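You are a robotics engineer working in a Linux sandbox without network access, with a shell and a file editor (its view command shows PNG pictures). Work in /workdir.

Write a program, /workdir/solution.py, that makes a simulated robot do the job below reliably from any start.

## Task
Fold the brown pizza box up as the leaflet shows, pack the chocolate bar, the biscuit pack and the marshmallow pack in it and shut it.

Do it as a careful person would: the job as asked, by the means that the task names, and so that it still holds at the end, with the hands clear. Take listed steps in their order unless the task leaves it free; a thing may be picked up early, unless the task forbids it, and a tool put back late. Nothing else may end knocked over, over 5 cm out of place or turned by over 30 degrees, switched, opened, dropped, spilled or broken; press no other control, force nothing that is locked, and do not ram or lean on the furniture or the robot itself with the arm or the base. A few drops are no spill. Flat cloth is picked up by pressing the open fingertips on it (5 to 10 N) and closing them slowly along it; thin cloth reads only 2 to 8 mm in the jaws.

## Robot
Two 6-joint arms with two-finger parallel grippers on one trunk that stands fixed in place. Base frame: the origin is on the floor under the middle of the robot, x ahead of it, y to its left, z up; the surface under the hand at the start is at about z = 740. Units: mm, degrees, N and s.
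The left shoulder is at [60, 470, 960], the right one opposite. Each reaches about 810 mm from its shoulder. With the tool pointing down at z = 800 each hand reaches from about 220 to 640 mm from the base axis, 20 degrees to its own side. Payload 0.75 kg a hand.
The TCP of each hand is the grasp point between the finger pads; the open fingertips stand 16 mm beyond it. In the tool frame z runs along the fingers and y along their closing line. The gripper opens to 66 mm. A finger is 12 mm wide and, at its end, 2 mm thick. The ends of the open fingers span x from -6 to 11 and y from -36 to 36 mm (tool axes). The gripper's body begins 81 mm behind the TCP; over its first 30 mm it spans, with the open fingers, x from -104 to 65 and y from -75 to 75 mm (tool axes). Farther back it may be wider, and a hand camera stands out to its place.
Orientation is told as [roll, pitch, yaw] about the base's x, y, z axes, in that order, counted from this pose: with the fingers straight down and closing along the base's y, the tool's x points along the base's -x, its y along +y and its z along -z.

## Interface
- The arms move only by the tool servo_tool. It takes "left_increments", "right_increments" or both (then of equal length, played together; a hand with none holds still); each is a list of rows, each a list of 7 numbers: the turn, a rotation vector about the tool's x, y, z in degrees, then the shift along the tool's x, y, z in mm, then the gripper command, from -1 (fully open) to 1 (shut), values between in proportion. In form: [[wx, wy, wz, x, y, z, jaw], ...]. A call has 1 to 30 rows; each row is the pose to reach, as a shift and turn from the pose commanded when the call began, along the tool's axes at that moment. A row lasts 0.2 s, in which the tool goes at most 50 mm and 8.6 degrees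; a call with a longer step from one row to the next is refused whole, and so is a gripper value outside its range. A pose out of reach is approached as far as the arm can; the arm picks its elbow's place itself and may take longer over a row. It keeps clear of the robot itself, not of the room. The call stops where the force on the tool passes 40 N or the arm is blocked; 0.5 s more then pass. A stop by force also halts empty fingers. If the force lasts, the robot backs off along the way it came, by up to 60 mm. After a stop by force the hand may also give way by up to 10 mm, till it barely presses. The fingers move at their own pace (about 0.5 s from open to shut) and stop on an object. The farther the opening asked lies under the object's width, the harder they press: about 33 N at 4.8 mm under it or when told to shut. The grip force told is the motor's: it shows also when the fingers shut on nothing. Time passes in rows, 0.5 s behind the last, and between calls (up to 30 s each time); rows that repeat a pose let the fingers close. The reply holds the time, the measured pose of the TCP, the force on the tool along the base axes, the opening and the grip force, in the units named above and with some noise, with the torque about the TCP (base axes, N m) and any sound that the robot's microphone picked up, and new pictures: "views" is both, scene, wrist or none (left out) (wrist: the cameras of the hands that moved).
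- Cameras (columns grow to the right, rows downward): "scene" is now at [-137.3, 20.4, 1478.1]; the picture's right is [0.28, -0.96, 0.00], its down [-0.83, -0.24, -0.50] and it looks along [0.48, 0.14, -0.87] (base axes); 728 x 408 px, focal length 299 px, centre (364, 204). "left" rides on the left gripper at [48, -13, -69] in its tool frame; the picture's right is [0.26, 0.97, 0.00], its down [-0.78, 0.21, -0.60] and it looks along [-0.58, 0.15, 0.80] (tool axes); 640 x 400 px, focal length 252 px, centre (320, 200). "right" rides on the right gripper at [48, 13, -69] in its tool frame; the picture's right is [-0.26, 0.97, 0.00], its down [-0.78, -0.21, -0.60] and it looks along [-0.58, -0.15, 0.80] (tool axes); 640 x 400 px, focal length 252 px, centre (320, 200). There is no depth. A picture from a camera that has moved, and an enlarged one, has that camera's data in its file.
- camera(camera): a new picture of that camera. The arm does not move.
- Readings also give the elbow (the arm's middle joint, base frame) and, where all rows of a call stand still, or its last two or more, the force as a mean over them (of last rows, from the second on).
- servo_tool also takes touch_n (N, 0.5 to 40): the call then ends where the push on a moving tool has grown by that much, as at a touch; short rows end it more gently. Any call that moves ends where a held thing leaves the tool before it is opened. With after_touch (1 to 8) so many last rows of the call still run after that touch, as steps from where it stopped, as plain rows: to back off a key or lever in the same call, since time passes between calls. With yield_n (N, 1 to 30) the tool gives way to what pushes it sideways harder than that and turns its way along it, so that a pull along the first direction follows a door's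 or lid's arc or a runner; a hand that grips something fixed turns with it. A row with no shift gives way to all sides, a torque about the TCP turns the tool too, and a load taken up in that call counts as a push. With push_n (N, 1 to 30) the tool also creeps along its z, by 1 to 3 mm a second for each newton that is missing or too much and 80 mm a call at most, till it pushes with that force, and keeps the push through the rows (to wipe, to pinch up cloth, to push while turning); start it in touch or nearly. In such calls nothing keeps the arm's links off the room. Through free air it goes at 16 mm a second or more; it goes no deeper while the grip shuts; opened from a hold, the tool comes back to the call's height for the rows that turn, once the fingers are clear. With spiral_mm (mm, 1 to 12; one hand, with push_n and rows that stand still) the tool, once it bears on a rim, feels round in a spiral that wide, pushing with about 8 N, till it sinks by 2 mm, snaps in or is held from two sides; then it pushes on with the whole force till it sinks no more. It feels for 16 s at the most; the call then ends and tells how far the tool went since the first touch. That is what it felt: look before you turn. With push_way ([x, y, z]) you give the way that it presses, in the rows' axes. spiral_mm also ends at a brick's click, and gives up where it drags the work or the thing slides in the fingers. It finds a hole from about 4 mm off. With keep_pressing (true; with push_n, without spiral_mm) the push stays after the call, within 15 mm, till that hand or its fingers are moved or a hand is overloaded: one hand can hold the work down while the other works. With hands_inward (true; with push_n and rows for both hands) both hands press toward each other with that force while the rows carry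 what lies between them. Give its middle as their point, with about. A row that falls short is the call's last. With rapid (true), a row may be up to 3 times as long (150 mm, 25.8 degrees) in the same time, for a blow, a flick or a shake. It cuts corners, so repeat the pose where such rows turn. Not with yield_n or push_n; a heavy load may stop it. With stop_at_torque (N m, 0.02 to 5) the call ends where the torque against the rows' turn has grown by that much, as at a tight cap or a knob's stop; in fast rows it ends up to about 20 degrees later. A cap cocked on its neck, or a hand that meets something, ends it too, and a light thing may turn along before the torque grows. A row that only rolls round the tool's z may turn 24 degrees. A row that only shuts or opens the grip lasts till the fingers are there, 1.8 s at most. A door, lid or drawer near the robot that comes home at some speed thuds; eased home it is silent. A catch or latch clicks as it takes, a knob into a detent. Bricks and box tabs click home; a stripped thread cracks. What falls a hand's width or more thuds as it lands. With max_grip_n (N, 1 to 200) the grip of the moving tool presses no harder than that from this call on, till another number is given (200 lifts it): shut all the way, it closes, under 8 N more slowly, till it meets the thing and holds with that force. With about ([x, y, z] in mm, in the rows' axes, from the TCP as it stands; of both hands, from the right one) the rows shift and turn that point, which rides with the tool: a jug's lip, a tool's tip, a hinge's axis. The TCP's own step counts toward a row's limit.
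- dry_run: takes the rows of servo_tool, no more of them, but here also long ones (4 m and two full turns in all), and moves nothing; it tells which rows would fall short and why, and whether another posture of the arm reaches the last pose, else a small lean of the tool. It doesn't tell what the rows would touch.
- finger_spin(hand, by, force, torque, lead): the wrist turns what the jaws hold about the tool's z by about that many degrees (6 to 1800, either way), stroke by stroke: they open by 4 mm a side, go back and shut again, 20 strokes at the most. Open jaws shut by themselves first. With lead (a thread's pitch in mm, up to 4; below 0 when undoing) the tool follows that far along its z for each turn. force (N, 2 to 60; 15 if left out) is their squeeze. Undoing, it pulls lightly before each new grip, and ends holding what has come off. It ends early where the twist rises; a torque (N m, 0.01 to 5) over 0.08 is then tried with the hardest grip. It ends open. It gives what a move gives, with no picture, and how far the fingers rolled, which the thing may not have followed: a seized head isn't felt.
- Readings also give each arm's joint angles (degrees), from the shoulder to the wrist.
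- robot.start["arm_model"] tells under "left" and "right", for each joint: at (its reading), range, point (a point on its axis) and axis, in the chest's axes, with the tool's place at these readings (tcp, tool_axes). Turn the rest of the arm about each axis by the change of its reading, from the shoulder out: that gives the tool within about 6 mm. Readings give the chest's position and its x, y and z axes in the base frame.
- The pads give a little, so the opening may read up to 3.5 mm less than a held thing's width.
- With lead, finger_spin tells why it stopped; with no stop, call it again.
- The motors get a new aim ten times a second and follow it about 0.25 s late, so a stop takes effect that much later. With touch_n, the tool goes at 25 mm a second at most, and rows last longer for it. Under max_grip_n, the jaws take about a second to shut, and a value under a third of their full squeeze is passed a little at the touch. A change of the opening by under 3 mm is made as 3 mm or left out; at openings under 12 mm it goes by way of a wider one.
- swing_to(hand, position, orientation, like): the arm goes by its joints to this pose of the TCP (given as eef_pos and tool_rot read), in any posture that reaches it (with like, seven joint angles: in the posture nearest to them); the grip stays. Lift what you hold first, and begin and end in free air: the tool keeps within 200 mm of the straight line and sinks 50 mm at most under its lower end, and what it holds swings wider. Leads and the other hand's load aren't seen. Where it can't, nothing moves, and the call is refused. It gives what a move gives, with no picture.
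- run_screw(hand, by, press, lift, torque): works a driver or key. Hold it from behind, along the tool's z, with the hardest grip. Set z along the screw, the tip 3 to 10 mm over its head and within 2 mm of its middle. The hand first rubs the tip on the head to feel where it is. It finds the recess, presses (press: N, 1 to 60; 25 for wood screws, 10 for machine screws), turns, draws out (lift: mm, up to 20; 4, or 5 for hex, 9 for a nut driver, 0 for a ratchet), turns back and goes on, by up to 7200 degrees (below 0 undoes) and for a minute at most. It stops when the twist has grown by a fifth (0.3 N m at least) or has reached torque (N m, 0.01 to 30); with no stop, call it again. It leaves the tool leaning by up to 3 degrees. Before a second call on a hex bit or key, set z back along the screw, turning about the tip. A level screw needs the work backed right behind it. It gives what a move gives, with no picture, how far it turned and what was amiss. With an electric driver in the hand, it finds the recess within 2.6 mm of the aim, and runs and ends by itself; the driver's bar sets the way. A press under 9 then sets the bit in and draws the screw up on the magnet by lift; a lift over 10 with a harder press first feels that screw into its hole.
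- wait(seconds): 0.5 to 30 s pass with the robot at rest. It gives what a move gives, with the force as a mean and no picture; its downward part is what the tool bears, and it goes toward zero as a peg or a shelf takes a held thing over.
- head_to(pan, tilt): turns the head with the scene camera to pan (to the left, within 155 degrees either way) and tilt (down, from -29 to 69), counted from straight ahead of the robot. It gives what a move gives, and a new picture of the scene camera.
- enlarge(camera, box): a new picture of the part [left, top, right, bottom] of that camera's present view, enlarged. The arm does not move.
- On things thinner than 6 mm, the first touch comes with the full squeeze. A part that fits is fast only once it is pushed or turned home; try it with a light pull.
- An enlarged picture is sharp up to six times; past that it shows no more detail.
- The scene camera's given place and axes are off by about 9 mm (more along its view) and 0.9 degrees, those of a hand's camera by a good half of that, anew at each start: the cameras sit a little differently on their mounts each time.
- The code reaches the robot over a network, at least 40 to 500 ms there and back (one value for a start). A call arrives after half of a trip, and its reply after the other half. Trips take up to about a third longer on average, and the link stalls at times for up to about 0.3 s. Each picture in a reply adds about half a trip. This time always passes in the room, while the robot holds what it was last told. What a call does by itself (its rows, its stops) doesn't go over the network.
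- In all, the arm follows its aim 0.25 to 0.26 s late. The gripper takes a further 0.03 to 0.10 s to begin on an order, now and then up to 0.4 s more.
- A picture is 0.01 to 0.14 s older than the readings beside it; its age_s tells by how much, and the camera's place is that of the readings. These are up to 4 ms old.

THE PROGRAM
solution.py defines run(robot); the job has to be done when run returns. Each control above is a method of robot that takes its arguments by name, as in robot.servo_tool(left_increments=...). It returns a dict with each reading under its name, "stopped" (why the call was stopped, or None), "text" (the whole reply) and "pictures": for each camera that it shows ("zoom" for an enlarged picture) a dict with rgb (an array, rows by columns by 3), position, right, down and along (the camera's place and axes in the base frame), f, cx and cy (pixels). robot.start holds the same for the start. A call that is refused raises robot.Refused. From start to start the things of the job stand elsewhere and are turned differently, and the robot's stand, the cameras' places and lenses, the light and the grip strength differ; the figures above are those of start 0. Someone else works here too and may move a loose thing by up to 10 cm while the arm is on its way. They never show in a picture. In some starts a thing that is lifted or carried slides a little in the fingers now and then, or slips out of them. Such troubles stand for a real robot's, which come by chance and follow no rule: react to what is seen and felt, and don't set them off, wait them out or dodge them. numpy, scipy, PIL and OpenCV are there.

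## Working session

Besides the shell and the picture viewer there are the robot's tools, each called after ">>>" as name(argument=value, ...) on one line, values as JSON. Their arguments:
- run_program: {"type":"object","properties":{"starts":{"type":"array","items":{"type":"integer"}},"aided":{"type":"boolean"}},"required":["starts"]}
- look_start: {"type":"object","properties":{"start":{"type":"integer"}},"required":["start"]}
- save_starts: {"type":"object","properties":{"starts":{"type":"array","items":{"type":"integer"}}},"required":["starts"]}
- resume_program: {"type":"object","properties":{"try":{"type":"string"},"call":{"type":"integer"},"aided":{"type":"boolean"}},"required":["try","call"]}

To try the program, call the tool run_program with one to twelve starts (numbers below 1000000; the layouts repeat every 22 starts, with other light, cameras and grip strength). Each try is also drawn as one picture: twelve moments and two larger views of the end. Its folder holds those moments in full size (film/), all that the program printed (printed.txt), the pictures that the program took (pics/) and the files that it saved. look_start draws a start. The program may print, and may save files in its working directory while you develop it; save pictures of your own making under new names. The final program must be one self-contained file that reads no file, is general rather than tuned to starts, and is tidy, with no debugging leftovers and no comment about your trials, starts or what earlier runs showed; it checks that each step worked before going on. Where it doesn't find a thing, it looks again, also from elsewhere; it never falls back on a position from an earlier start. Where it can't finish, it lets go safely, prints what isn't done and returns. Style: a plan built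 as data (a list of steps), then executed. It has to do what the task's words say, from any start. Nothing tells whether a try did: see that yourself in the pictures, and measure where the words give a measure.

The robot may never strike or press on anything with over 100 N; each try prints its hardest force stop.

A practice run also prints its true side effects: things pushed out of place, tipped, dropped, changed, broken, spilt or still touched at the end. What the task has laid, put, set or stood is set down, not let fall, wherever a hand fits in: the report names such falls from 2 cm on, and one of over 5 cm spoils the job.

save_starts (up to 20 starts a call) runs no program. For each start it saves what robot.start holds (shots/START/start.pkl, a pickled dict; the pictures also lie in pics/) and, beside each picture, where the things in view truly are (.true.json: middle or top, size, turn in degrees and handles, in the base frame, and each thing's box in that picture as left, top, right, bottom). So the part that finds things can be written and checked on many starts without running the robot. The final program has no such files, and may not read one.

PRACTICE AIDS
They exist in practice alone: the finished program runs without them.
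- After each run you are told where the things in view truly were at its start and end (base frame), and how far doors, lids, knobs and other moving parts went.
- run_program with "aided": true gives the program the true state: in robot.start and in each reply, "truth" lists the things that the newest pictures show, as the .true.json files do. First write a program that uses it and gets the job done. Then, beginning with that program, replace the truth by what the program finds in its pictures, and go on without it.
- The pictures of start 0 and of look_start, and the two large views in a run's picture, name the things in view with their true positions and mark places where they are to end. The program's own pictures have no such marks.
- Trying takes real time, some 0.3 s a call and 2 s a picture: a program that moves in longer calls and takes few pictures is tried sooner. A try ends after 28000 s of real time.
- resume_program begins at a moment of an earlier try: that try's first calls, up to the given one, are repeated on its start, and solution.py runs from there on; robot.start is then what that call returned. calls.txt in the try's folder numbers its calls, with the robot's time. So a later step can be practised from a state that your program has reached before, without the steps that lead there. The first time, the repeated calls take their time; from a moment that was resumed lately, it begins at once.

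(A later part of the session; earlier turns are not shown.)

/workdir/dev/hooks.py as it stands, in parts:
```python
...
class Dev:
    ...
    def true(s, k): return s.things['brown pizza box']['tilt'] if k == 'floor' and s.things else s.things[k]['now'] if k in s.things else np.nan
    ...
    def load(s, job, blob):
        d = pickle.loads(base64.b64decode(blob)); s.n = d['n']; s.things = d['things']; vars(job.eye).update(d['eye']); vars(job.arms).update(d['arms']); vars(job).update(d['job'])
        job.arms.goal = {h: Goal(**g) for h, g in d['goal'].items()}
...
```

```bash
cd /workdir && sed -n 400,708p src/f_job.py; cat dev/x8.py; cat dev/hooks.py; cat build.py
```

```text
        hand, side = 'right' if end > 0 else 'left', 'right' if sign > 0 else 'left'
        name, wall = f'{side} {"back" if end > 0 else "front"} ear', Crease(side + ' side', (91.5 * sign, -28 * end), sign * X, 51.5)
        held = self.steady(OTHER[hand], wall, end * Y, 86)

        def sweeping(R, angle, lift=0.):
            outer, E = np.sign(sign * R[0, 1]), turn(Z * sign * end * angle)
            normal = sign * E @ X
            point = [93.5 * sign, 93.2 * end, 32 + lift] + 40 * end * E @ Y + (CARD / 2 + standoff(R, -outer, normal, 19)) * normal
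            width = np.clip(95.5 - sign * point[0] + np.interp(angle, (124, 142), (12, 0)), 14, OPEN)
            return self.at(point, R, -outer * width / 2, width)
        first, last = self.eye.angle(name) - 18, 154
        tools = [self.tool(lean, -end * Y, s * X) for lean in (15, 20, 25, 30, 35, 40) for s in (1, -1)]
        R = min(tools, key=lambda R: 1 + R[2, 2] + self.cost(hand, [sweeping(R, angle) for angle in (first, 40, 100, last)]))
        above = sweeping(R, 0, 45)
        self.go_over(hand, Goal(above.p, above.R, OPEN), height=110, views='wrist')
        self.glance(hand)
        first = self.eye.angle(name) - 18
        self.arms.move({hand: [sweeping(R, first, 40), sweeping(R, first), Goal()]})
        self.arms.move({hand: [sweeping(R, angle) for angle in np.linspace(first, 124, 20)] + [Goal()]}, speed=9)
        DEV.look(self, hand)  # DEV
        DEV.hand(self, hand, 'half', name, side + ' side')  # DEV
        self.arms.move({hand: [sweeping(R, angle) for angle in np.linspace(130, last, 5)] + [Goal()] * 10}, speed=6)
        DEV.look(self, hand)  # DEV
        DEV.hand(self, hand, 'full', name, side + ' side')  # DEV
        self.arms.move({hand: [sweeping(R, angle) for angle in np.linspace(146, 66, 9)] + [sweeping(R, 66, 70)]}, speed=10)
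        self.arms.move({OTHER[hand]: [held(91.5), Goal()]})
        self.let_go(OTHER[hand])
        DEV.look(self, hand)  # DEV
        DEV.hand(self, hand, 'left', name, side + ' side')  # DEV
        self.eye.expect(name, 87, 6)
        self.eye.expect(wall.name, 91, 2)

    def fold_ears(self, end):
        for sign in (1, -1):
            self.fold_ear(sign, end)
        self.clear(*HANDS)
        self.recheck()

    def raise_front(self):
        """Lifts the front wall upright by the edge of the inner wall that hangs on it."""
        hand, crease = 'left', Crease('inner', (0, -154.2), -Y, 48.1)
        self.hold('right', np.array([0, 125, CARD]), -Y)
        base = self.choose_base(hand, crease, [(crease.spot(0, 25), 0), (crease.spot(38, 25), 38), (np.array([0, -80, 90]), 15)])
        self.pinch(hand, crease, base, self.pry(hand, crease, base, inset=11))
        radius = crease.length - GRASP

        def carried(front, over):
            point = on_panel('inner', (0, -154.2 - radius, CARD / 2), {'front': front, 'inner': over})
            return self.at(point, crease.turned(min(15, front + over - 90)) @ base, push=-2 * Z)
        self.arms.move({hand: [carried(*pose) for pose in np.linspace((0, 90), (55, 50), 8)]
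                        + [carried(*pose) for pose in np.linspace((55, 50), (92, 25), 8)] + [Goal()] * 14}, views='wrist')
        DEV.hand(self, hand, 'up', 'front', 'rim', 'inner', 'right front ear', 'right side')  # DEV
        self.arms.move({hand: [carried(*pose) for pose in np.linspace((92, 25), (58, 32), 6)]
                        + [Goal(push=REST), Goal(width=30), Goal(width=48), Goal(), self.lifted(hand, 150)]}, views='wrist')
        DEV.hand(self, hand, 'left', 'front', 'rim', 'inner', 'right front ear', 'right side')  # DEV
        for name, angle in (('front', 50), ('rim', 0), ('inner', 32)):
            self.eye.expect(name, angle, 8)

    def roll_inner(self):
        """One fingertip takes the inner wall over and down while the other backs the front wall."""
        hand, crease, base = 'left', Crease('inner', (0, -96.6), -Y, 51.3), self.tool(13, -X, -Y)

        def pushing(front, over, outside=0., squeeze=0.):
            rim = np.interp(over, (60, 130, 180), (0, 10, 60))
            point = on_panel('inner', (-55, -193, -outside), {'front': front, 'rim': rim, 'inner': over - rim})
            lean = min(35, .8 * (180 - over))
            width = 52 if over < 90 else min(52, (point[1] + 98.1 + np.interp(over, (90, 130), (4, 0))) / np.cos(np.radians(lean)))
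            return self.inner(crease, base, point, -lean, width, max(0, width - squeeze), -np.interp(over, (60, 120, 150, 175), (0, 8, 6, 3)) * Z)
        front, over = self.eye.angle('front'), self.eye.angle('rim') + self.eye.angle('inner')
        self.go_over(hand, pushing(front, over, 22), height=150)
        names = 'front', 'rim', 'inner', 'right front ear', 'right side', 'left front ear', 'left side'  # DEV
        path = np.r_[np.linspace((front, over), (90, 45), 8), np.linspace((90, 45), (90, 130), 12)]
        self.arms.move({hand: [pushing(*pose) for pose in path] + [Goal()]}, speed=8)
        DEV.hand(self, hand, 'over', *names)  # DEV
        self.arms.move({hand: [pushing(90, over, 0, np.interp(over, (130, 165, 180), (0, 4, 10))) for over in np.linspace(130, 180, 14)] + [Goal(), Goal(), Goal()]}, speed=6, views='wrist')
        DEV.hand(self, hand, 'shut', *names)  # DEV
        self.lock_tabs()

    def lock_tabs(self):
        """Presses on the rim and eases the squeeze on the walls, till the tabs are heard to click."""
        arms, top, R = self.arms, np.array([65, -91.5, 56.]), self.tool(38, -X, X)
        self.go_over('right', self.at(top + 20 * Z, R, width=0), height=110)
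        self.bear_down('right', self.at(top, R), 20)
        for force in (25, 29, 32, 34):
            self.press('right', force)
            arms.move({'left': [Goal(width=0)] + [Goal()] * 4 + [Goal(width=12.5)] + [Goal()] * 5})
            DEV.hand(self, 'right', 'top', 'front', 'rim', 'inner')  # DEV
            if 'click' in arms.reply['text']:
                break
        arms.move({'right': [self.relaxed('right', 0), self.lifted('right', 110)]})
        arms.move({'left': [self.relaxed('left', 0), Goal(width=OPEN), Goal(), Goal(), self.lifted('left', 110)]})
        self.clear(*HANDS)
        for name in ('front', 'rim', 'inner', 'right side', 'left side', 'right front ear', 'left front ear'):
            self.eye.expect(name, 90, 1)
        self.recheck()

    def raise_back(self):
        """Lifts the lid by its flap and draws it taut, which stands the back wall up; then lays it out again."""
        arms, hand, crease = self.arms, 'right', Crease('flap', (0, 331), Y, 41.7)
        self.hold('left', np.array([0, 25, CARD]), Y, 24)
        base = self.choose_base(hand, crease, [(crease.spot(0, 25), 0), (crease.spot(38, 25), 38), (crease.spot(55, 30), -35),
                                               (np.array([0, 40, 260]), 0)])
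        self.pinch(hand, crease, base, self.pry(hand, crease, base))

        def carried(back, lid, flap, pull):
            point = on_panel('flap', (0, 331 + crease.length - GRASP, CARD / 2), dict(back=back, lid=lid, flap=flap))
            return self.at(point, crease.turned(back + lid + flap - 90) @ base, push=pull * crease.turned(back + lid) @ Y)

        def arc(*poses):
            return [carried(*pose) for a, b in zip(poses, poses[1:]) for pose in np.linspace(a, b, 7)[1:]]
        upright, flat = (91, 14, -10, 11), (0, 0, 55, 9)
        arms.move({hand: arc((0, 0, 60, 0), (40, 6, 40, 5), upright) + [Goal()] * 3}, speed=22)
        DEV.look(self, hand); DEV.hand(self, hand, 'up', 'back', 'lid', 'flap')  # DEV
        arms.move({hand: arc(upright, (45, 0, 35, 2), flat)}, speed=22)
        arms.move({hand: [Goal(push=arms.goal[hand].push - 5 * Z)] + [Goal()] * 29})
        DEV.look(self, hand); DEV.hand(self, hand, 'down', 'back', 'lid', 'flap'); DEV.hand(self, 'left')  # DEV
        self.crease_flap(hand, crease, base)

    def crease_flap(self, hand, crease, base):
        """Folds the pinched flap a little past upright; it keeps the spring that will hold the lid shut."""
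        self.bend(hand, crease, base, 60, 102)
        self.bend(hand, crease, base, 102, 72)
        self.arms.move({hand: [self.relaxed(hand, 0), Goal(width=40), Goal(), Goal(), self.lifted(hand, 110)]})
        self.clear(*HANDS)
        self.eye.expect('back', 4, 5)
        self.eye.expect('lid', -3, 5)
        self.eye.expect('flap', 56, 8)
        self.eye.limp = {'back', 'lid'}
        self.recheck('flap')

    def stand_wing(self, name, sign):
        self.stand('right', Crease(name, (87.3 * sign, 272), sign * X, 43.2), 166, 104)

    def lift_lid(self):
        """Takes the lid up by a wing till the back wall stands, and lets it sink to where it stays."""
        arms, hand, wing = self.arms, 'right', 99.
        self.hold('left', np.array([-25, 0, CARD]), Y, 20)

        def carried(base, back, lid, off=0.):
            point = on_panel('right wing', (115 + off, 245, CARD / 2), {'back': back, 'lid': lid, 'right wing': wing})
            return self.at(point, turn(X * (back + lid)) @ turn(Y * (90 - wing)) @ base)
        arc = np.linspace((0, 0), (87, 4), 14)
        base = min((self.tool(lean, -Y, s * X) for lean in (42, 46, 50) for s in (1, -1)),
                   key=lambda base: self.cost(hand, [carried(base, *pose) for pose in arc[[0, 6, 13]]]))
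        DEV.log('base', base[:, 2], base[:, 0], [round(self.cost(hand, [carried(base, *pose)]), 1) for pose in arc[[0, 6, 13]]])  # DEV
        DEV.log([np.int32(joints_of(hand, g.p, g.R)).tolist() for g in [carried(base, *pose) for pose in arc[::3]]])  # DEV
        above = carried(base, 0, 0, 45)
        self.go_over(hand, Goal(above.p, above.R, OPEN), height=120, views='wrist')
        self.glance(hand)
        rest = self.eye.angle('back'), self.eye.angle('lid')
        arms.move({hand: [carried(base, *rest, 45), Goal(width=36), carried(base, *rest), Goal(width=16), Goal(width=0)] + [Goal()] * 4},
                  speed=12, max_grip_n=14)
        DEV.hand(self, hand, 'wing', 'right wing', 'back', 'lid')  # DEV
        if not .8 < arms.width(hand) < 7:
            raise Failed('the wing is not between the fingers')
        arms.move({hand: [carried(base, *pose) for pose in arc[1:]] + [Goal()] * 14}, speed=22)
        DEV.look(self, hand); DEV.hand(self, hand, 'up', 'right wing', 'back', 'lid')  # DEV
        arms.move({hand: [carried(base, *pose) for pose in arc[:4:-1]] + [Goal(), Goal(width=30), Goal(), Goal(), carried(base, *arc[5], 50)]}, speed=22)
        DEV.hand(self, hand, 'left', 'right wing', 'back', 'lid')  # DEV
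        self.clear(*HANDS, height=230)
        self.eye.expect('back', 30, 12)
        self.eye.expect('lid', 0, 6)
        self.recheck('back', 'lid')

    # ----- the packs

    def find_pack(self, name):
        if DEV.fake: return DEV.pack(name)  # DEV
        view = View('scene', self.arms.call('camera', camera='scene')['pictures']['scene'], self.arms.reply)
        pose, fit = self.eye.fit_pack(view, name, self.eye.seek_pack(view, name))
        DEV.log('pack', name, pose, round(fit, 2), DEV.pack(name))  # DEV
        if fit < .45:
            raise Failed(f'the {name} is not to be seen')
        return pose

    def on_pack(self, pose, grasp, height, width=None):
        """The goal that has the fingertips at a height on both sides of a pack's middle."""
        lean, flip, side = grasp
        way = turn(Z * (pose[2] + flip)) @ X
        R = self.tool(lean, way, side * np.cross(Z, way))
        return Goal(np.r_[pose[:2], TABLE + height] - R @ [low_corner(R), 0, TIP_Z], R, width, REST)

    def slot(self, x, grasp):
        """The pose of a pack that lies in the box at this X."""
        origin, B = self.eye.box()
        return np.r_[(origin + B @ [x, 2, 0])[:2], self.eye.x[Eye.BOX][2] + 90 - grasp[1]]

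    def in_box(self, x, grasp, height):
        return self.on_pack(self.slot(x, grasp), grasp, height + CARD)

    def carry(self, start, end, grasp, height=105):
        """Goals that take a pack level from above one pose to above another, turning the way that is easier."""
        ends = [np.r_[end[:2], start[2] + (end[2] - start[2]) % 360 - back] for back in (0, 360)]
        return min(([self.on_pack(pose, grasp, height) for pose in np.linspace(start, end, 10)] for end in ends),
                   key=lambda goals: max(strain('left', goal.p, goal.R) for goal in goals))

    def pack(self, name, down, final):
        """Takes a pack from the table, lowers it into the box at one X and slides it along to another."""
        arms, hand, (_, wide, tall) = self.arms, 'left', PACKS[name][0]
        low, pose = tall - 13, self.find_pack(name)

        def cost(grasp):
            goals = [self.on_pack(pose, grasp, low), *self.carry(pose, self.slot(down, grasp), grasp), self.in_box(final, grasp, low)]
            return max(self.cost(hand, goals), 2 + (TABLE - body(hand, goals[0])[:, 2].min()) / 30) + grasp[0] / 150
        grasp = min(((lean, flip, side) for lean in range(0, 46, 5) for flip in (0, 180) for side in (1, -1)), key=cost)
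        DEV.log('grasp', grasp, round(cost(grasp), 2))  # DEV
        self.go_over(hand, self.on_pack(pose, grasp, 60, OPEN), height=130, views='wrist')
        if not DEV.fake:  # DEV
            view = View(hand, arms.reply['pictures'][hand], arms.reply)  # DEV
            pose, fit = self.eye.fit_pack(view, name, pose); DEV.keep(self, hand, arms.reply['pictures'][hand], {})  # DEV
            DEV.log('near', pose, round(fit, 2))  # DEV
        arms.move({hand: [self.on_pack(pose, grasp, 35, wide + 18), self.on_pack(pose, grasp, low), Goal()]}, speed=14)
        arms.trim(hand)
        arms.move({hand: [Goal(), Goal(width=0)] + [Goal()] * 8}, max_grip_n=5)
        DEV.hand(self, hand, 'gripped')  # DEV
        if DEV.fake: arms.reply['left_grip_width'] = wide  # DEV
        if abs(arms.width(hand) - wide) > 6:
            raise Failed(f'the {name} is not between the fingers')
        arms.move({hand: self.carry(pose, self.slot(down, grasp), grasp) + [Goal()]}, carrying=True, speed=22, views='wrist')
        arms.trim(hand)
        self.recheck()
        DEV.hand(self, hand, 'above')  # DEV
        arms.move({hand: [self.in_box(down, grasp, low + 55), self.in_box(down, grasp, low + 4), Goal(), self.in_box(final, grasp, low + 3),
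                          self.in_box(final, grasp, low - 1.5), Goal(), Goal()]}, carrying=True, speed=10)
        DEV.look(self, hand); DEV.hand(self, hand, 'down')  # DEV
        arms.move({hand: [Goal(width=arms.width(hand) + 6), Goal(), Goal(), Goal(), self.lifted(hand, 90)]}, speed=14)
        self.clear(hand, height=130)
        self.recheck()
        DEV.log('packed', DEV.pack(name), DEV.things[name]['centre'], DEV.things[name].get('tilt'))  # DEV

    # ----- the lid

    def backstop(self, hand, point, toward):
        """Stands the open fingertips against a wall, at a point of its outer face."""
        tools = [self.tool(lean, toward, s * X) for lean in (30, 38) for s in (1, -1)]
        R = min(tools, key=lambda R: self.cost(hand, [self.at(point - 15 * toward, R)]))
        low = point + 17 * R[2, 2] * toward
        self.go_over(hand, self.at(low - 18 * toward, R, width=OPEN), height=110)
        self.recheck()
        self.arms.move({hand: [self.at(low, R), Goal()]}, speed=6)
        return lambda: self.arms.move({hand: [self.at(low - 18 * toward, R, push=REST)]})

    def swing_lid(self):
        """The right fingertips take the lid over from behind, while the left ones keep the box from sliding."""
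        arms, hand = self.arms, 'right'
        step_back = self.backstop('left', np.array([0, -99.5, 6]), Y)
        start = self.eye.angle('back'), self.eye.angle('lid')

        def pushing(style, back, lid, radius=150., off=0.):
            (steep, side), L = style, turn(X * (back + lid))
            R = self.tool(np.interp(back + lid, (70, 180), (steep, 20)), -Y, side * X)
            corner = 8.5 * np.clip(8 * R[:, 0] @ L[:, 2], -1, 1)
            point = on_panel('lid', (0, 147.5 + radius + corner * np.sign(R[2, 0]), -off), dict(back=back, lid=lid))
            return self.at(point - R[:, 0] * (2.5 + corner - low_corner(R)), R, width=OPEN)
        style = min(((steep, side) for steep in (50, 56, 62) for side in (1, -1)), key=lambda style: self.cost(
            hand, [pushing(style, *start, 215, 16), pushing(style, *start, 150, 16), pushing(style, 88, 8), pushing(style, 90, 70)]) - style[0] / 200)
        DEV.log('style', style, np.array(start))  # DEV
        self.go_over(hand, pushing(style, *start, 215, 16), height=200)
        arms.move({hand: [pushing(style, *start, 150, 16)] + [pushing(style, *pose) for pose in np.linspace(start, (88, 8), 10)]
                   + [pushing(style, *pose) for pose in np.linspace((88, 8), (90, 72), 12)] + [Goal()] * 22}, speed=14)
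        names = 'back', 'lid', 'flap', 'right wing', 'left wing'  # DEV
        DEV.look(self, 'left'); DEV.hand(self, hand, 'over', *names)  # DEV
        arms.move({hand: [pushing(style, *pose) for pose in np.linspace((90, 72), (84, 30), 8)] + [pushing(style, 84, 30, off=30)]}, speed=14)
        step_back()
        self.clear(*HANDS, height=240)
        self.eye.expect('back', 80, 6)
        self.eye.expect('lid', 42, 12)
        self.recheck('lid')

    def tuck_flap(self):
        """The left fingertip folds the flap in and draws it down behind the front wall; the right ones back the box."""
        arms, hand = self.arms, 'left'
        step_back = self.backstop('right', np.array([0, 98.5, 24]), -Y)
        self.eye.expect('back', 89, 2)
        self.recheck('lid', 'flap')
        DEV.state(self, 'backed')  # DEV
        start = self.eye.angle('lid'), self.eye.angle('flap')

        def guiding(side, lid, flap, off=0.):
            point = on_panel('flap', (0, 331 + 28, -off), dict(back=90, lid=lid, flap=flap))
            normal = turn(X * (90 + lid + flap)) @ Z
            R = self.tool(np.interp(lid + flap, (100, 175), (30, 48)), Y, side * Y)
            return self.at(point - normal, R, width=0, push=normal * max(0, flap - start[1]) * .11)
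        side = min((1, -1), key=lambda side: self.cost(hand, [guiding(side, *start, 20), guiding(side, 81, 108)]))
        self.go_over(hand, guiding(side, *start, 20), height=230)
        names = 'back', 'lid', 'flap', 'right wing', 'left wing'  # DEV
        path = np.r_[np.linspace(start, (start[0] + 8, start[1] + 22), 5), np.linspace((start[0] + 8, start[1] + 22), (70, 108), 6)]
        arms.move({hand: [guiding(side, *pose) for pose in path] + [Goal()]}, speed=8)
        DEV.look(self, hand); DEV.hand(self, hand, 'folded', *names); DEV.hand(self, 'right')  # DEV
        arms.move({hand: [guiding(side, lid, 108) for lid in (74, 78, 81)] + [Goal()]}, speed=5)
        DEV.look(self, hand); DEV.hand(self, hand, 'in', *names); DEV.hand(self, 'right')  # DEV
        goal = guiding(side, 81, 108, 25)
        arms.move({hand: [Goal(goal.p + 3 * Z, push=REST), Goal(), self.lifted(hand, 130)]}, speed=6)
        DEV.look(self, hand); DEV.hand(self, hand, 'off', *names)  # DEV
        R = guiding(side, 0, 0).R
        R = self.eye.box()[1].T @ R
        self.go_over(hand, self.at(np.array([0, -70, 115]), R), height=0)
        self.bear_down(hand, self.at(np.array([0, -70, 52]), R), 12, start=8)
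        arms.move({hand: [Goal()] * 25})
        DEV.look(self, hand); DEV.hand(self, hand, 'pressed', *names)  # DEV
        arms.move({hand: [self.relaxed(hand, 0), self.lifted(hand, 130)]}, speed=8)
        DEV.look(self, hand); DEV.hand(self, hand, 'off', *names)  # DEV
        step_back()
        self.clear(*HANDS)
        self.eye.expect('back', 90, 3)
        self.eye.expect('lid', 88, 6)
        self.eye.expect('flap', 90, 3)
        self.recheck('lid')
        arms.call('wait', seconds=20); self.recheck('lid')  # DEV
def fix(job):
    job.drag(STATION); job.stand_wing('right wing', 1)
PLAN = [('flap', None, ()), ('far wing', Job.stand_wing, ('left wing', -1)), ('near wing', fix, ()), ('lift', Job.lift_lid, ()),
  ('choc', Job.pack, ('chocolate bar', -38, -38)), ('bisc', Job.pack, ('biscuit pack', 22, -3)), ('marsh', Job.pack, ('marshmallow pack', 46, 46)), ('swing', Job.swing_lid, ()), ('tuck', Job.tuck_flap, ())]
import pickle, traceback, base64
np.set_printoptions(precision=1, suppress=True, linewidth=220)
SHORT = {'front wall': 'front', 'wall top': 'rim', 'inner wall': 'inner', 'back wall': 'back', 'right lid wing': 'right wing', 'left lid wing': 'left wing', 'lid flap': 'flap', 'front flap': 'flap', 'tuck flap': 'flap'}
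def abbr(k): return ''.join(w[0] for w in k.split()) if ' ' in k else k
class Dev:
    def __init__(s): s.n = 0; s.things = {}; s.f = open('log.txt', 'w'); s.fake = s.torque = False; s.reply = None
    def called(s, r):
        s.n += 1; t = r.get('truth')
        for x in (t['things'] if isinstance(t, dict) else t) if t else []:
            k = x['name'].replace('brown pizza box ', ''); s.things[SHORT.get(k, k)] = x
        heard = [l[:200] for l in r.get('text', '').split('\n') if l.strip() and not re.match(r'(time_s|left_|right_|chest|head pan|(left|right) joints allow|stopped)', l)] if 'left_eef_pos' in r else []
        if heard: s.log('   TEXT', heard)
        if r.get('stopped'): s.log('   STOP', r['stopped'][:120])
    def log(s, *a): print(s.n, *a, file=s.f); s.f.flush()
    def true(s, k): return s.things['brown pizza box']['tilt'] if k == 'floor' and s.things else s.things[k]['now'] if k in s.things else np.nan
    def state(s, job, tag=''):
        e = job.eye; b = s.things.get('brown pizza box')
        s.log(tag, 'box', e.x[e.BOX], round(getattr(e, 'share', 0), 2), *([b['centre'], b['yaw'] % 360, b['tilt']] if b else []), ' '.join(f'{abbr(k)} {e.angle(k):.0f}~{e.doubt(k):.0f}/{s.true(k):.0f}' for k in NAMES if (abs(e.angle(k)) > 1 or abs(s.true(k)) > 1) and not abs(e.angle(k) - 90) + abs(s.true(k) - 90) < 3))
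    def hand(s, job, h, tag='', *panels):
        o, B = job.eye.box(); p, R = job.arms.pose(h); w = job.arms.width(h); g = job.arms.goal[h]
        s.log(tag, h[0], *[np.int32(np.round(B.T @ (p + R @ [low_corner(B.T @ R), k * w / 2, TIP_Z] - o))) for k in (-1, 1)], 'F', np.int32(B.T @ job.arms.force(h)), *(['T', np.int32(100 * B.T @ job.arms.torque(h))] if s.torque else []), 'w', w, 'g', job.arms.reply[h + '_grasp_force'], *[f'{abbr(k)} {s.true(k):.1f}' for k in panels]); s.save(job, f's{s.n:03d}')
    def keep(s, job, camera, picture, options):
        pic = dict(picture, rgb=cv2.imencode('.png', np.asarray(picture['rgb']))[1])
        pickle.dump(dict(camera=camera, picture=pic, reply={k: v for k, v in job.arms.reply.items() if k not in ('pictures', 'truth')}, options=options, things=s.things,
                         eye={a: b for a, b in vars(job.eye).items() if a != 'last'}), open(f'v{s.n:03d}_{camera}.pkl', 'wb'))
    def pack(s, k): t = s.things.get(k); return np.array([*t['centre'][:2], t['yaw']]) if t else None
    def look(s, job, h): job.arms.call('camera', camera=h)
    def draw(s, job):
        if s.fake: return
        view, x, goal, miss = job.eye.last; im = np.uint8(255 * (view.rgb / 255.) ** .7).copy(); pose, fr = job.eye.scene(view, x); im[view.hidden[::2, ::2] > 0, 2] |= 64
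        for i, P in OUTLINES:
            Q = np.c_[P, np.full(len(P), 1.5)] @ fr[0][i].T + fr[1][i]
            if ((Q - pose[0]) @ pose[1][:, 2] > 10).all(): cv2.polylines(im, [np.int32(view.project(pose, Q) * 4)], True, (255, 0, 255), 1, cv2.LINE_AA, 2)
        for u, m in zip(goal, miss): cv2.circle(im, tuple(np.int32(u + .5).tolist()), 1, (255, 255, 0) if abs(m) < 1.5 else (255, 0, 0), -1)
        cv2.imwrite(f'fit{s.n:03d}_{view.camera}.jpg', im[:, :, ::-1])
    def save(s, job, k):
        if s.fake: return
        d = dict(n=s.n, things=s.things, eye={a: b for a, b in vars(job.eye).items() if a != 'last'}, goal={h: vars(g) for h, g in job.arms.goal.items()}, arms={a: getattr(job.arms, a) for a in ('sent', 'q', 'way')},
                 job={a: b for a, b in vars(job).items() if a not in ('eye', 'arms') and not isinstance(b, View)})
        pickle.dump(d, open(f'ck{k:02d}.pkl' if isinstance(k, int) else k + '.pkl', 'wb'))
    def load(s, job, blob):
        d = pickle.loads(base64.b64decode(blob)); s.n = d['n']; s.things = d['things']; vars(job.eye).update(d['eye']); vars(job.arms).update(d['arms']); vars(job).update(d['job'])
        job.arms.goal = {h: Goal(**g) for h, g in d['goal'].items()}
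DEV = Dev()
AID = False
"""python3 build.py EXPERIMENT.py [RUNDIR K]   |   python3 build.py final"""
import sys,glob,base64,pickle,re,py_compile
parts=[open(f).read() for f in sorted(glob.glob('/workdir/src/[a-f]_*.py'))]
if sys.argv[1]=='final':
    t=''.join(parts)+open('/workdir/src/g_plan.py').read()
    t=''.join(l for l in t.splitlines(True) if not l.rstrip().endswith('# DEV'))
else:
    res=None
    if len(sys.argv)>2:
        d=glob.glob(f'/workdir/runs/{sys.argv[2]}*')[0]; k=-1 if sys.argv[3][0]=='s' else int(sys.argv[3]); raw=open(f'{d}/ck{k:02d}.pkl' if k>=0 else f'{d}/{sys.argv[3]}.pkl','rb').read()
        D=pickle.loads(raw); D['n']=int(sys.argv[4]) if len(sys.argv)>4 else D['n']; res=(k,base64.b64encode(pickle.dumps(D)).decode()); print('resume',d.split('/')[-1],'call',D['n'])
    t=''.join(parts)+'\n'+open('/workdir/dev/hooks.py').read()+f'RESUME = {res!r}\n'+open(sys.argv[1]).read()+'\n'+open('/workdir/dev/run.py').read()
open('/workdir/solution.py','w').write(t); py_compile.compile('/workdir/solution.py',doraise=True)
```

```bash
cd /workdir && ls runs | tail -12 && ls runs/063*/ | head -50 && cat dev/run.py && cat L && python3 - <<'E'
import json,glob
f=glob.glob('shots/14/pics/*scene*.true.json')[0]
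d=json.load(open(f))
print(type(d), d.keys() if isinstance(d,dict) else len(d))
for t in (d['things'] if isinstance(d,dict) else d):
    print(t)
E
```

```text
054_start14
055_start14
056_start14
057_start14
058_start14
059_start14
060_start14
061_start14
062_start14
063_start14
064_start14
065_start14
calls.txt
ck08.pkl
ck09.pkl
ck10.pkl
ck11.pkl
film
film.png
fit401_scene.jpg
fit406_scene.jpg
fit412_scene.jpg
fit417_scene.jpg
fit424_scene.jpg
fit429_scene.jpg
fit431_scene.jpg
fit452_scene.jpg
log.txt
pics
printed.txt
s399.pkl
s401.pkl
s403.pkl
s410.pkl
s412.pkl
s414.pkl
s421.pkl
s424.pkl
s426.pkl
s437.pkl
s439.pkl
s441.pkl
s443.pkl
s445.pkl
s446.pkl
s447.pkl
s449.pkl
solution.py
v397_left.pkl
v401_scene.pkl
v406_scene.pkl
v408_left.pkl
v412_scene.pkl
v417_scene.pkl
v419_left.pkl
v424_scene.pkl
v429_scene.pkl
v431_scene.pkl
v452_scene.pkl
def run(robot):
    DEV.fake = robot.fake_box if type(robot).__name__ == 'Fake' else False; DEV.n = -1; DEV.called(robot.start)
    job = Job(robot); first = 0
    if RESUME:
        first = RESUME[0] + 1; DEV.load(job, RESUME[1]); DEV.fake and type(robot).resume(robot, job); job.overview = View('scene', job.arms.call('camera', camera='scene')['pictures']['scene'], job.arms.reply)
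    try:
        for k, (what, step, args) in list(enumerate(PLAN))[first:]:
            DEV.log('==', k, what); step(job, *args); DEV.state(job, f'ck{k}'); DEV.save(job, k)
    except Exception:
        e = traceback.format_exc(); DEV.log(' '.join(re.findall(r'line \d+, in \w+', e)), e.strip().split('\n')[-1][:200]); print('EXC', e.strip().split('\n')[-1][:80]); [DEV.hand(job, h, 'exc') for h in HANDS]
#!/bin/bash
cat /workdir/runs/$1*/log.txt | sed 's/dR \[[^]]*\]//; s/  */ /g; s/\[ /[/g' | cut -c1-${2:-190}
<class 'dict'> dict_keys(['time_s', 'things'])
{'name': 'brown pizza box', 'centre': [388.0, -53.0, 741.0], 'size': [183.0, 193.0, 3.0], 'yaw': -176.0, 'tilt': 0, 'foot_top_z': [740.0, 743.0], 'box': [346, 167, 415, 219]}
{'name': 'chocolate bar', 'centre': [351.0, 333.0, 748.0], 'size': [125.0, 40.0, 17.0], 'yaw': -100.0, 'tilt': 0, 'foot_top_z': [740.0, 757.0], 'box': [230, 192, 275, 211]}
{'name': 'brown pizza box inside', 'top': [388.0, -54.0, 743.0], 'size': [156.0, 156.0], 'yaw': -176.0}
{'name': 'biscuit pack', 'centre': [461.0, 275.0, 751.0], 'size': [125.0, 42.0, 22.0], 'yaw': -115.0, 'tilt': 0, 'foot_top_z': [740.0, 762.0], 'box': [256, 160, 297, 185]}
{'name': 'marshmallow pack', 'centre': [577.0, 292.0, 751.0], 'size': [125.0, 44.0, 22.0], 'yaw': 71.0, 'tilt': 0, 'foot_top_z': [740.0, 762.0], 'box': [257, 136, 296, 157]}
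{'name': 'brown pizza box right side', 'centre': [271.0, -61.0, 741.0], 'moves': 'turns', 'axis': [-0.08, 1.0, 0.0], 'pivot': [297.0, -59.0, 741.0], 'now': 0.0, 'shut_open': [90.0, 0.0], 'box': [351, 214, 417, 235]}
{'name': 'brown pizza box right back ear', 'centre': [280.0, -183.0, 741.0], 'handles': [[286.0, -204.0, 741.0]], 'moves': 'turns', 'axis': [-1.0, -0.08, 0.0], 'pivot': [277.0, -154.0, 741.0], 'now': 0.0, 'shut_open': [90.0, 0.0], 'box': [414, 214, 436, 229]}
{'name': 'brown pizza box right front ear', 'centre': [262.0, 61.0, 741.0], 'handles': [[264.0, 84.0, 741.0]], 'moves': 'turns', 'axis': [1.0, 0.08, 0.0], 'pivot': [263.0, 32.0, 741.0], 'now': -0.0, 'shut_open': [90.0, 0.0], 'box': [331, 220, 352, 235]}
{'name': 'brown pizza box front wall', 'centre': [379.0, 69.0, 741.0], 'moves': 'turns', 'axis': [1.0, 0.08, 0.0], 'pivot': [381.0, 44.0, 741.0], 'now': -0.0, 'shut_open': [90.0, 0.0], 'box': [330, 170, 350, 221]}
{'name': 'brown pizza box back wall', 'centre': [397.0, -174.0, 741.0], 'moves': 'turns', 'axis': [-1.0, -0.08, 0.0], 'pivot': [395.0, -149.0, 741.0], 'now': -0.0, 'shut_open': [90.0, 0.0], 'box': [407, 165, 432, 214]}
{'name': 'brown pizza box wall top', 'centre': [376.0, 98.0, 741.0], 'moves': 'turns', 'axis': [1.0, 0.08, 0.0], 'pivot': [377.0, 95.0, 741.0], 'now': -0.0, 'shut_open': [90.0, 0.0], 'box': [329, 172, 332, 220]}
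{'name': 'brown pizza box inner wall', 'centre': [374.0, 127.0, 741.0], 'handles': [[373.0, 144.0, 741.0]], 'moves': 'turns', 'axis': [1.0, 0.08, 0.0], 'pivot': [376.0, 101.0, 741.0], 'now': 0.0, 'shut_open': [90.0, 0.0], 'box': [312, 172, 330, 221]}
{'name': 'brown pizza box left side', 'centre': [505.0, -44.0, 741.0], 'moves': 'turns', 'axis': [0.08, -1.0, 0.0], 'pivot': [479.0, -46.0, 741.0], 'now': 0.0, 'shut_open': [90.0, 0.0], 'box': [347, 155, 403, 171]}
{'name': 'brown pizza box right lid wing', 'centre': [299.0, -303.0, 741.0], 'handles': [[285.0, -315.0, 741.0]], 'moves': 'turns', 'axis': [-0.08, 1.0, 0.0], 'pivot': [319.0, -298.0, 741.0], 'now': 0.0, 'shut_open': [90.0, 0.0], 'box': [433, 207, 489, 223]}
{'name': 'brown pizza box left back ear', 'centre': [514.0, -165.0, 741.0], 'handles': [[505.0, -188.0, 741.0]], 'moves': 'turns', 'axis': [-1.0, -0.08, 0.0], 'pivot': [512.0, -137.0, 741.0], 'now': 0.0, 'shut_open': [90.0, 0.0]}
{'name': 'brown pizza box left front ear', 'centre': [495.0, 78.0, 741.0], 'handles': [[483.0, 100.0, 741.0]], 'moves': 'turns', 'axis': [1.0, 0.08, 0.0], 'pivot': [498.0, 49.0, 741.0], 'now': -0.0, 'shut_open': [90.0, 0.0], 'box': [329, 159, 347, 171]}
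```

```bash
cd /workdir && ./L 063 | tail -30; ./L 065 | tail -32
```

```text
406 ck8 box [400.9 -51.8 177.6] 0.81 [400.0, -47.0, 741.0] 178.0 0 back 26~1/28 lid -1~1/-2 flap 99~0/97 rbe 84~0/84 rw 96~1/96 lbe 87~0/87 lw 100~0/99
406 == 9 bisc
407 pack biscuit pack [465.4 270.7 64.5] 0.92 [461. 275. -115.]
407 grasp (35, 180, -1) 0.8
408 near [462.7 270.8 64.5] 1.0
410 gripped l [-70 -317 9] [-32 -333 9] F [1 -1 2] w 41.2 g 4.2
412 above l [3 1 105] [44 1 105] F [5 -5 0] w 41.1 g 4.0
414 down l [-23 6 16] [18 6 16] F [6 -5 4] w 41.1 g 3.9
417 packed [403. -54. -93.] [403.0, -54.0, 754.0] 0
417 ck9 box [404.3 -53.5 177.3] 0.83 [403.0, -48.0, 741.0] 178.0 0 back 25~1/27 lid -1~1/-2 flap 99~0/97 rbe 84~0/84 rw 96~1/96 lbe 87~0/87 lw 100~0/99
417 == 10 marsh
418 pack marshmallow pack [579.7 285.1 69.9] 0.81 [577. 292. 71.]
418 grasp (20, 0, 1) 0.78
419 near [579. 289.1 71. ] 0.88
421 gripped l [-178 -347 6] [-137 -359 6] F [-2 0 3] w 43.4 g 4.6
424 above l [69 0 101] [25 0 101] F [6 -7 0] w 43.4 g 4.8
426 down l [70 5 14] [27 5 14] F [3 -4 5] w 43.3 g 4.5
429 packed [355. -48. -92.] [355.0, -48.0, 754.0] 0
429 ck10 box [402.6 -53.6 177.5] 0.83 [402.0, -49.0, 741.0] 178.0 0 back 25~1/27 lid -1~1/-2 flap 99~0/97 rbe 84~0/84 rw 96~1/96 lbe 87~0/87 lw 100~0/99
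429 == 11 shut
432 style (50, 1) (np.float64(24.84973574812393), np.float64(-1.0422044424951733))
437 upright r [-34 98 196] [32 98 196] F [3 3 1] w 66.0 g 0.0 back 87.3 lid 6.9 flap 97.2 rw 96.5 lw 99.3
439 half r [-36 -12 134] [30 -13 133] F [3 4 0] w 66.0 g 0.1 back 90.5 lid 53.5 flap 97.2 rw 96.5 lw 99.2
441 rim r [-36 -30 92] [30 -30 91] F [4 4 1] w 66.0 g 0.1 back 90.5 lid 72.3 flap 97.2 rw 96.5 lw 99.2
443 in r [-36 -32 74] [30 -32 73] F [3 5 0] w 66.0 g 0.0 back 90.5 lid 80.2 flap 97.2 rw 96.5 lw 99.2
445 down r [-37 -38 50] [29 -38 49] F [2 4 1] w 65.9 g 0.0 back 90.4 lid 90.9 flap 97.2 rw 96.5 lw 99.2
446 pressed 10 r [-36 -38 49] [29 -38 48] F [-1 0 1] w 65.9 g 0.0 back 90.4 lid 91.3 flap 97.2 rw 96.5 lw 99.2
447 pressed 16 r [-37 -37 47] [29 -37 47] F [0 -1 8] w 65.8 g 0.1 back 90.3 lid 91.9 flap 97.2 rw 96.5 lw 99.2
449 off r [-36 -40 86] [30 -41 85] F [0 0 -2] w 66.0 g 0.0 back 86.4 lid 80.4 flap 97.1 rw 96.5 lw 99.2
452 ck11 box [402.6 -53.3 177.3] 0.63 [401.0, -48.0, 741.0] 178.0 0 back 83~0/82 lid 88~8/60 flap 99~0/97 rbe 84~0/89 rw 96~1/96 lbe 87~0/89 lw 100~0/99
412 above l [3 2 105] [44 2 105] F [5 -5 0] w 41.2 g 4.4
414 down l [-25 7 17] [16 7 16] F [4 -4 4] w 41.1 g 3.5
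417 packed [424. -47. -92.] [424.0, -47.0, 754.0] 0
417 ck5 box [425. -48.8 177.8] 0.92 [424.0, -43.0, 741.0] 178.0 0 back 26~1/27 lid -1~1/-2 flap 54~0/52 rbe 84~0/84 rw 98~1/98 lbe 87~0/87 lw 99~0/97
417 == 6 marsh
418 pack marshmallow pack [580. 286. 70.6] 0.71 [577. 292. 71.]
418 grasp (20, 180, -1) 0.79
419 near [578.1 286.7 70.9] 0.87
421 gripped l [-159 -335 7] [-118 -348 7] F [1 0 3] w 43.2 g 6.7
423 above l [30 2 104] [73 1 104] F [5 -7 0] w 43.2 g 6.6
425 down l [22 5 23] [65 5 23] F [6 -9 14] w 43.0 g 5.7
428 packed [380. -48. 88.] [380.0, -48.0, 754.0] 0
428 ck6 box [426. -50.3 177.9] 0.92 [425.0, -45.0, 741.0] 178.0 0 back 26~1/26 lid -1~1/-2 flap 54~0/52 rbe 84~0/84 rw 98~1/98 lbe 87~0/87 lw 98~0/97
428 == 7 swing
431 style (62, -1) [25.6 -1. ]
436 over r [29 -35 99] [-37 -35 100] F [4 5 3] w 66.0 g 0.0 back 90.5 lid 69.2 flap 0.6 rw 97.8 lw 96.7
440 ck7 box [427.1 -48.8 177. ] 0.73 [427.0, -43.0, 741.0] 178.0 0 back 54~1/48 lid 30~2/38 flap 54~0/18 rbe 84~0/86 rw 98~1/98 lbe 87~0/87 lw 98~0/97
440 == 8 tuck
444 backed box [432.9 -27.9 176.7] 0.63 [432.0, -22.0, 741.0] 177.0 0 back 87~3/56 lid -1~4/37 flap 60~0/18 rbe 84~0/87 rw 98~1/98 lbe 87~0/88 lw 98~0/97
447 TEXT ['left hand out of reach, approached as far as the arm can: row 5 (row 5: joint 6 at its end (1 is at the shoulder); short by 7.0 mm and 1.0 degrees)']
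448 folded l [2 -60 137] [2 -60 137] F [0 0 2] w 0.0 g 0.0 back 56.2 lid 36.7 flap 17.8 rw 97.8 lw 96.7
448 r [32 130 24] [-34 130 24] F [1 1 2] w 66.0 g 0.0
449 TEXT ['left hand out of reach, approached as far as the arm can: row 3 (row 3: joint 6 at its end (1 is at the shoulder); short by 6.0 mm and 1.0 degrees)']
450 in l [3 -65 121] [3 -65 121] F [0 0 1] w 0.0 g 0.0 back 56.2 lid 36.7 flap 17.8 rw 97.8 lw 96.7
450 r [32 130 24] [-34 130 24] F [1 1 2] w 66.0 g 0.1
451 TEXT ['left hand out of reach, approached as far as the arm can: row 3 (row 3: joint 6 at its end (1 is at the shoulder); short by 8.0 mm and 0.0 degrees)']
452 off l [-1 -78 115] [-1 -78 115] F [-4 3 -2] w 0.0 g 0.0 back 56.2 lid 36.7 flap 17.8 rw 97.8 lw 96.7
453 TEXT ['left hand out of reach, approached as far as the arm can: row 2 (row 2: joint 6 at its end (1 is at the shoulder); short by 3.0 mm and 6.0 degrees)']
454 TEXT ['left hand out of reach, approached as far as the arm can: row 1 (row 1: joint 6 at its end (1 is at the shoulder); short by 1.0 mm and 6.0 degrees)']
459 pressed l [6 -76 44] [6 -76 44] F [-4 2 9] w 0.0 g 0.1 back 55.8 lid 36.6 flap 17.8 rw 97.8 lw 96.7
461 off l [0 -70 123] [0 -70 123] F [0 0 -3] w 0.0 g 0.1 back 55.5 lid 36.7 flap 17.8 rw 97.8 lw 96.7
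466 ck8 box [433.4 -22.9 176.4] 0.58 [432.0, -18.0, 741.0] 177.0 0 back 89~5/48 lid -16~7/36 flap 90~3/18 rbe 84~0/86 rw 98~1/98 lbe 87~0/87 lw 98~0/97
```

```bash
cd /workdir && ls pics tmp | head -80; ls runs/063*/pics runs/063*/film; cat runs/063*/calls.txt | tail -25; cat dev/m.py; python3 - <<'E'
import pickle
d=pickle.load(open('runs/063_start14/s449.pkl','rb'))
for k in ('lid','back','flap','right wing','front','inner','rim'):
    print(k,d['things'][k])
E
```

```text
pics:

tmp:
a.png
allr.pkl
cal.pkl
fit_026_start4.pkl
id.pkl
log.txt
m0.png
m1.png
src_v1
v.py
runs/063_start14/film:
00_950s.png
01_951s.png
02_951s.png
03_951s.png
04_951s.png
05_982s.png
06_982s.png
07_1013s.png
08_1013s.png
09_1069s.png
10_1069s.png
11_1097s.png

runs/063_start14/pics:
461_zoom.json
461_zoom.png
462_scene.json
462_scene.png
463_scene.json
463_scene.png
464_left.json
464_left.png
467_left.json
467_left.png
468_zoom.json
468_zoom.png
470_left.json
470_left.png
473_zoom.json
473_zoom.png
474_scene.json
474_scene.png
475_left.json
475_left.png
478_left.json
478_left.png
479_zoom.json
479_zoom.png
481_left.json
481_left.png
484_zoom.json
484_zoom.png
485_scene.json
485_scene.png
486_left.json
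486_left.png
490_left.json
490_left.png
491_zoom.json
491_zoom.png
493_left.json
493_left.png
496_zoom.json
496_zoom.png
498_zoom.json
498_zoom.png
504_left.json
504_left.png
505_right.json
505_right.png
507_left.json
507_left.png
509_left.json
509_left.png
511_left.json
511_left.png
513_left.json
513_left.png
517_left.json
517_left.png
520_zoom.json
520_zoom.png
428 1045.6 s servo_tool
429 1045.8 s enlarge
430 1051.9 s servo_tool
431 1052.1 s enlarge
432 1053.7 s servo_tool
433 1059.3 s servo_tool
434 1066.0 s servo_tool
435 1068.5 s servo_tool
436 1068.7 s camera
437 1069.0 s camera
438 1073.7 s servo_tool
439 1073.9 s camera
440 1077.1 s servo_tool
441 1077.3 s camera
442 1079.2 s servo_tool
443 1079.4 s camera
444 1081.4 s servo_tool
445 1081.6 s camera
446 1084.6 s servo_tool
447 1087.5 s servo_tool
448 1090.0 s servo_tool
449 1090.1 s camera
450 1091.1 s servo_tool
451 1097.0 s servo_tool
452 1097.2 s enlarge
"""m.py RUN COLS SCALE glob.. (globs relative to the run folder; RUN = number or number_start)"""
import sys,glob
from PIL import Image, ImageDraw
d=glob.glob(f'/workdir/runs/{sys.argv[1]}*')[0]; cols=int(sys.argv[2]); sc=float(sys.argv[3]); fs=[]
for p in sys.argv[4:]: fs+=sorted(f for f in glob.glob(f'{d}/{p}*')+glob.glob(f'{d}/*/{p}*') if f[-4:] in('.png','.jpg'))
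W,H=int(640*sc),int(400*sc); im=Image.new('RGB',(W*cols,H*((len(fs)+cols-1)//cols)))
for k,f in enumerate(fs):
    i=Image.open(f).convert('RGB')
    if f.endswith('png'): i=i.point(lambda v:int(255*(v/255)**.7))
    s=min(W/i.width,H/i.height); i=i.resize((int(i.width*s),int(i.height*s)),Image.LANCZOS); ImageDraw.Draw(i).text((3,3),f.split('/')[-1][:-4],fill=(255,255,0)); im.paste(i,((k%cols)*W,(k//cols)*H))
im.save('/workdir/tmp/a.png')
lid {'name': 'brown pizza box lid', 'centre': [401.0, -59.0, 813.0], 'moves': 'turns', 'axis': [-1.0, 0.04, 0.0], 'pivot': [397.0, -148.0, 792.0], 'now': 80.4, 'shut_open': [90.0, 0.0]}
back {'name': 'brown pizza box back wall', 'centre': [397.0, -146.0, 767.0], 'moves': 'turns', 'axis': [-1.0, 0.04, 0.0], 'pivot': [398.0, -145.0, 741.0], 'now': 86.4, 'shut_open': [90.0, 0.0]}
flap {'name': 'brown pizza box lid flap', 'centre': [405.0, 32.0, 813.0], 'handles': [[405.0, 34.0, 799.0]], 'moves': 'turns', 'axis': [-1.0, 0.04, 0.0], 'pivot': [405.0, 30.0, 834.0], 'now': 97.1, 'shut_open': [90.0, 0.0]}
right wing {'name': 'brown pizza box right lid wing', 'centre': [317.0, -47.0, 795.0], 'handles': [[319.0, -33.0, 783.0]], 'moves': 'turns', 'axis': [-0.04, -0.97, -0.23], 'pivot': [314.0, -55.0, 813.0], 'now': 96.5, 'shut_open': [90.0, 0.0]}
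front {'name': 'brown pizza box front wall', 'centre': [405.0, 49.0, 767.0], 'moves': 'turns', 'axis': [1.0, -0.04, 0.0], 'pivot': [405.0, 48.0, 741.0], 'now': 89.4, 'shut_open': [90.0, 0.0]}
inner {'name': 'brown pizza box inner wall', 'centre': [405.0, 41.0, 767.0], 'handles': [[405.0, 41.0, 750.0]], 'moves': 'turns', 'axis': [1.0, -0.04, 0.0], 'pivot': [405.0, 42.0, 793.0], 'now': 88.7, 'shut_open': [90.0, 0.0]}
rim {'name': 'brown pizza box wall top', 'centre': [405.0, 45.0, 793.0], 'moves': 'turns', 'axis': [1.0, -0.04, 0.0], 'pivot': [405.0, 49.0, 792.0], 'now': 90.5, 'shut_open': [90.0, 0.0]}
```

```bash
cd /workdir && ls start0/pics; ls runs/*/pics/*zoom.png 2>/dev/null | head -3; grep -l -i leaflet -r dev/*.py | head; python3 dev/m.py 063 3 0.8 504_left 509_left 511_left 513_left 517_left 520_zoom
```

```text
000_left.json
000_left.png
000_right.json
000_right.png
000_scene.json
000_scene.png
runs/049_start14/pics/084_zoom.png
runs/051_start14/pics/069_zoom.png
runs/051_start14/pics/119_zoom.png
```

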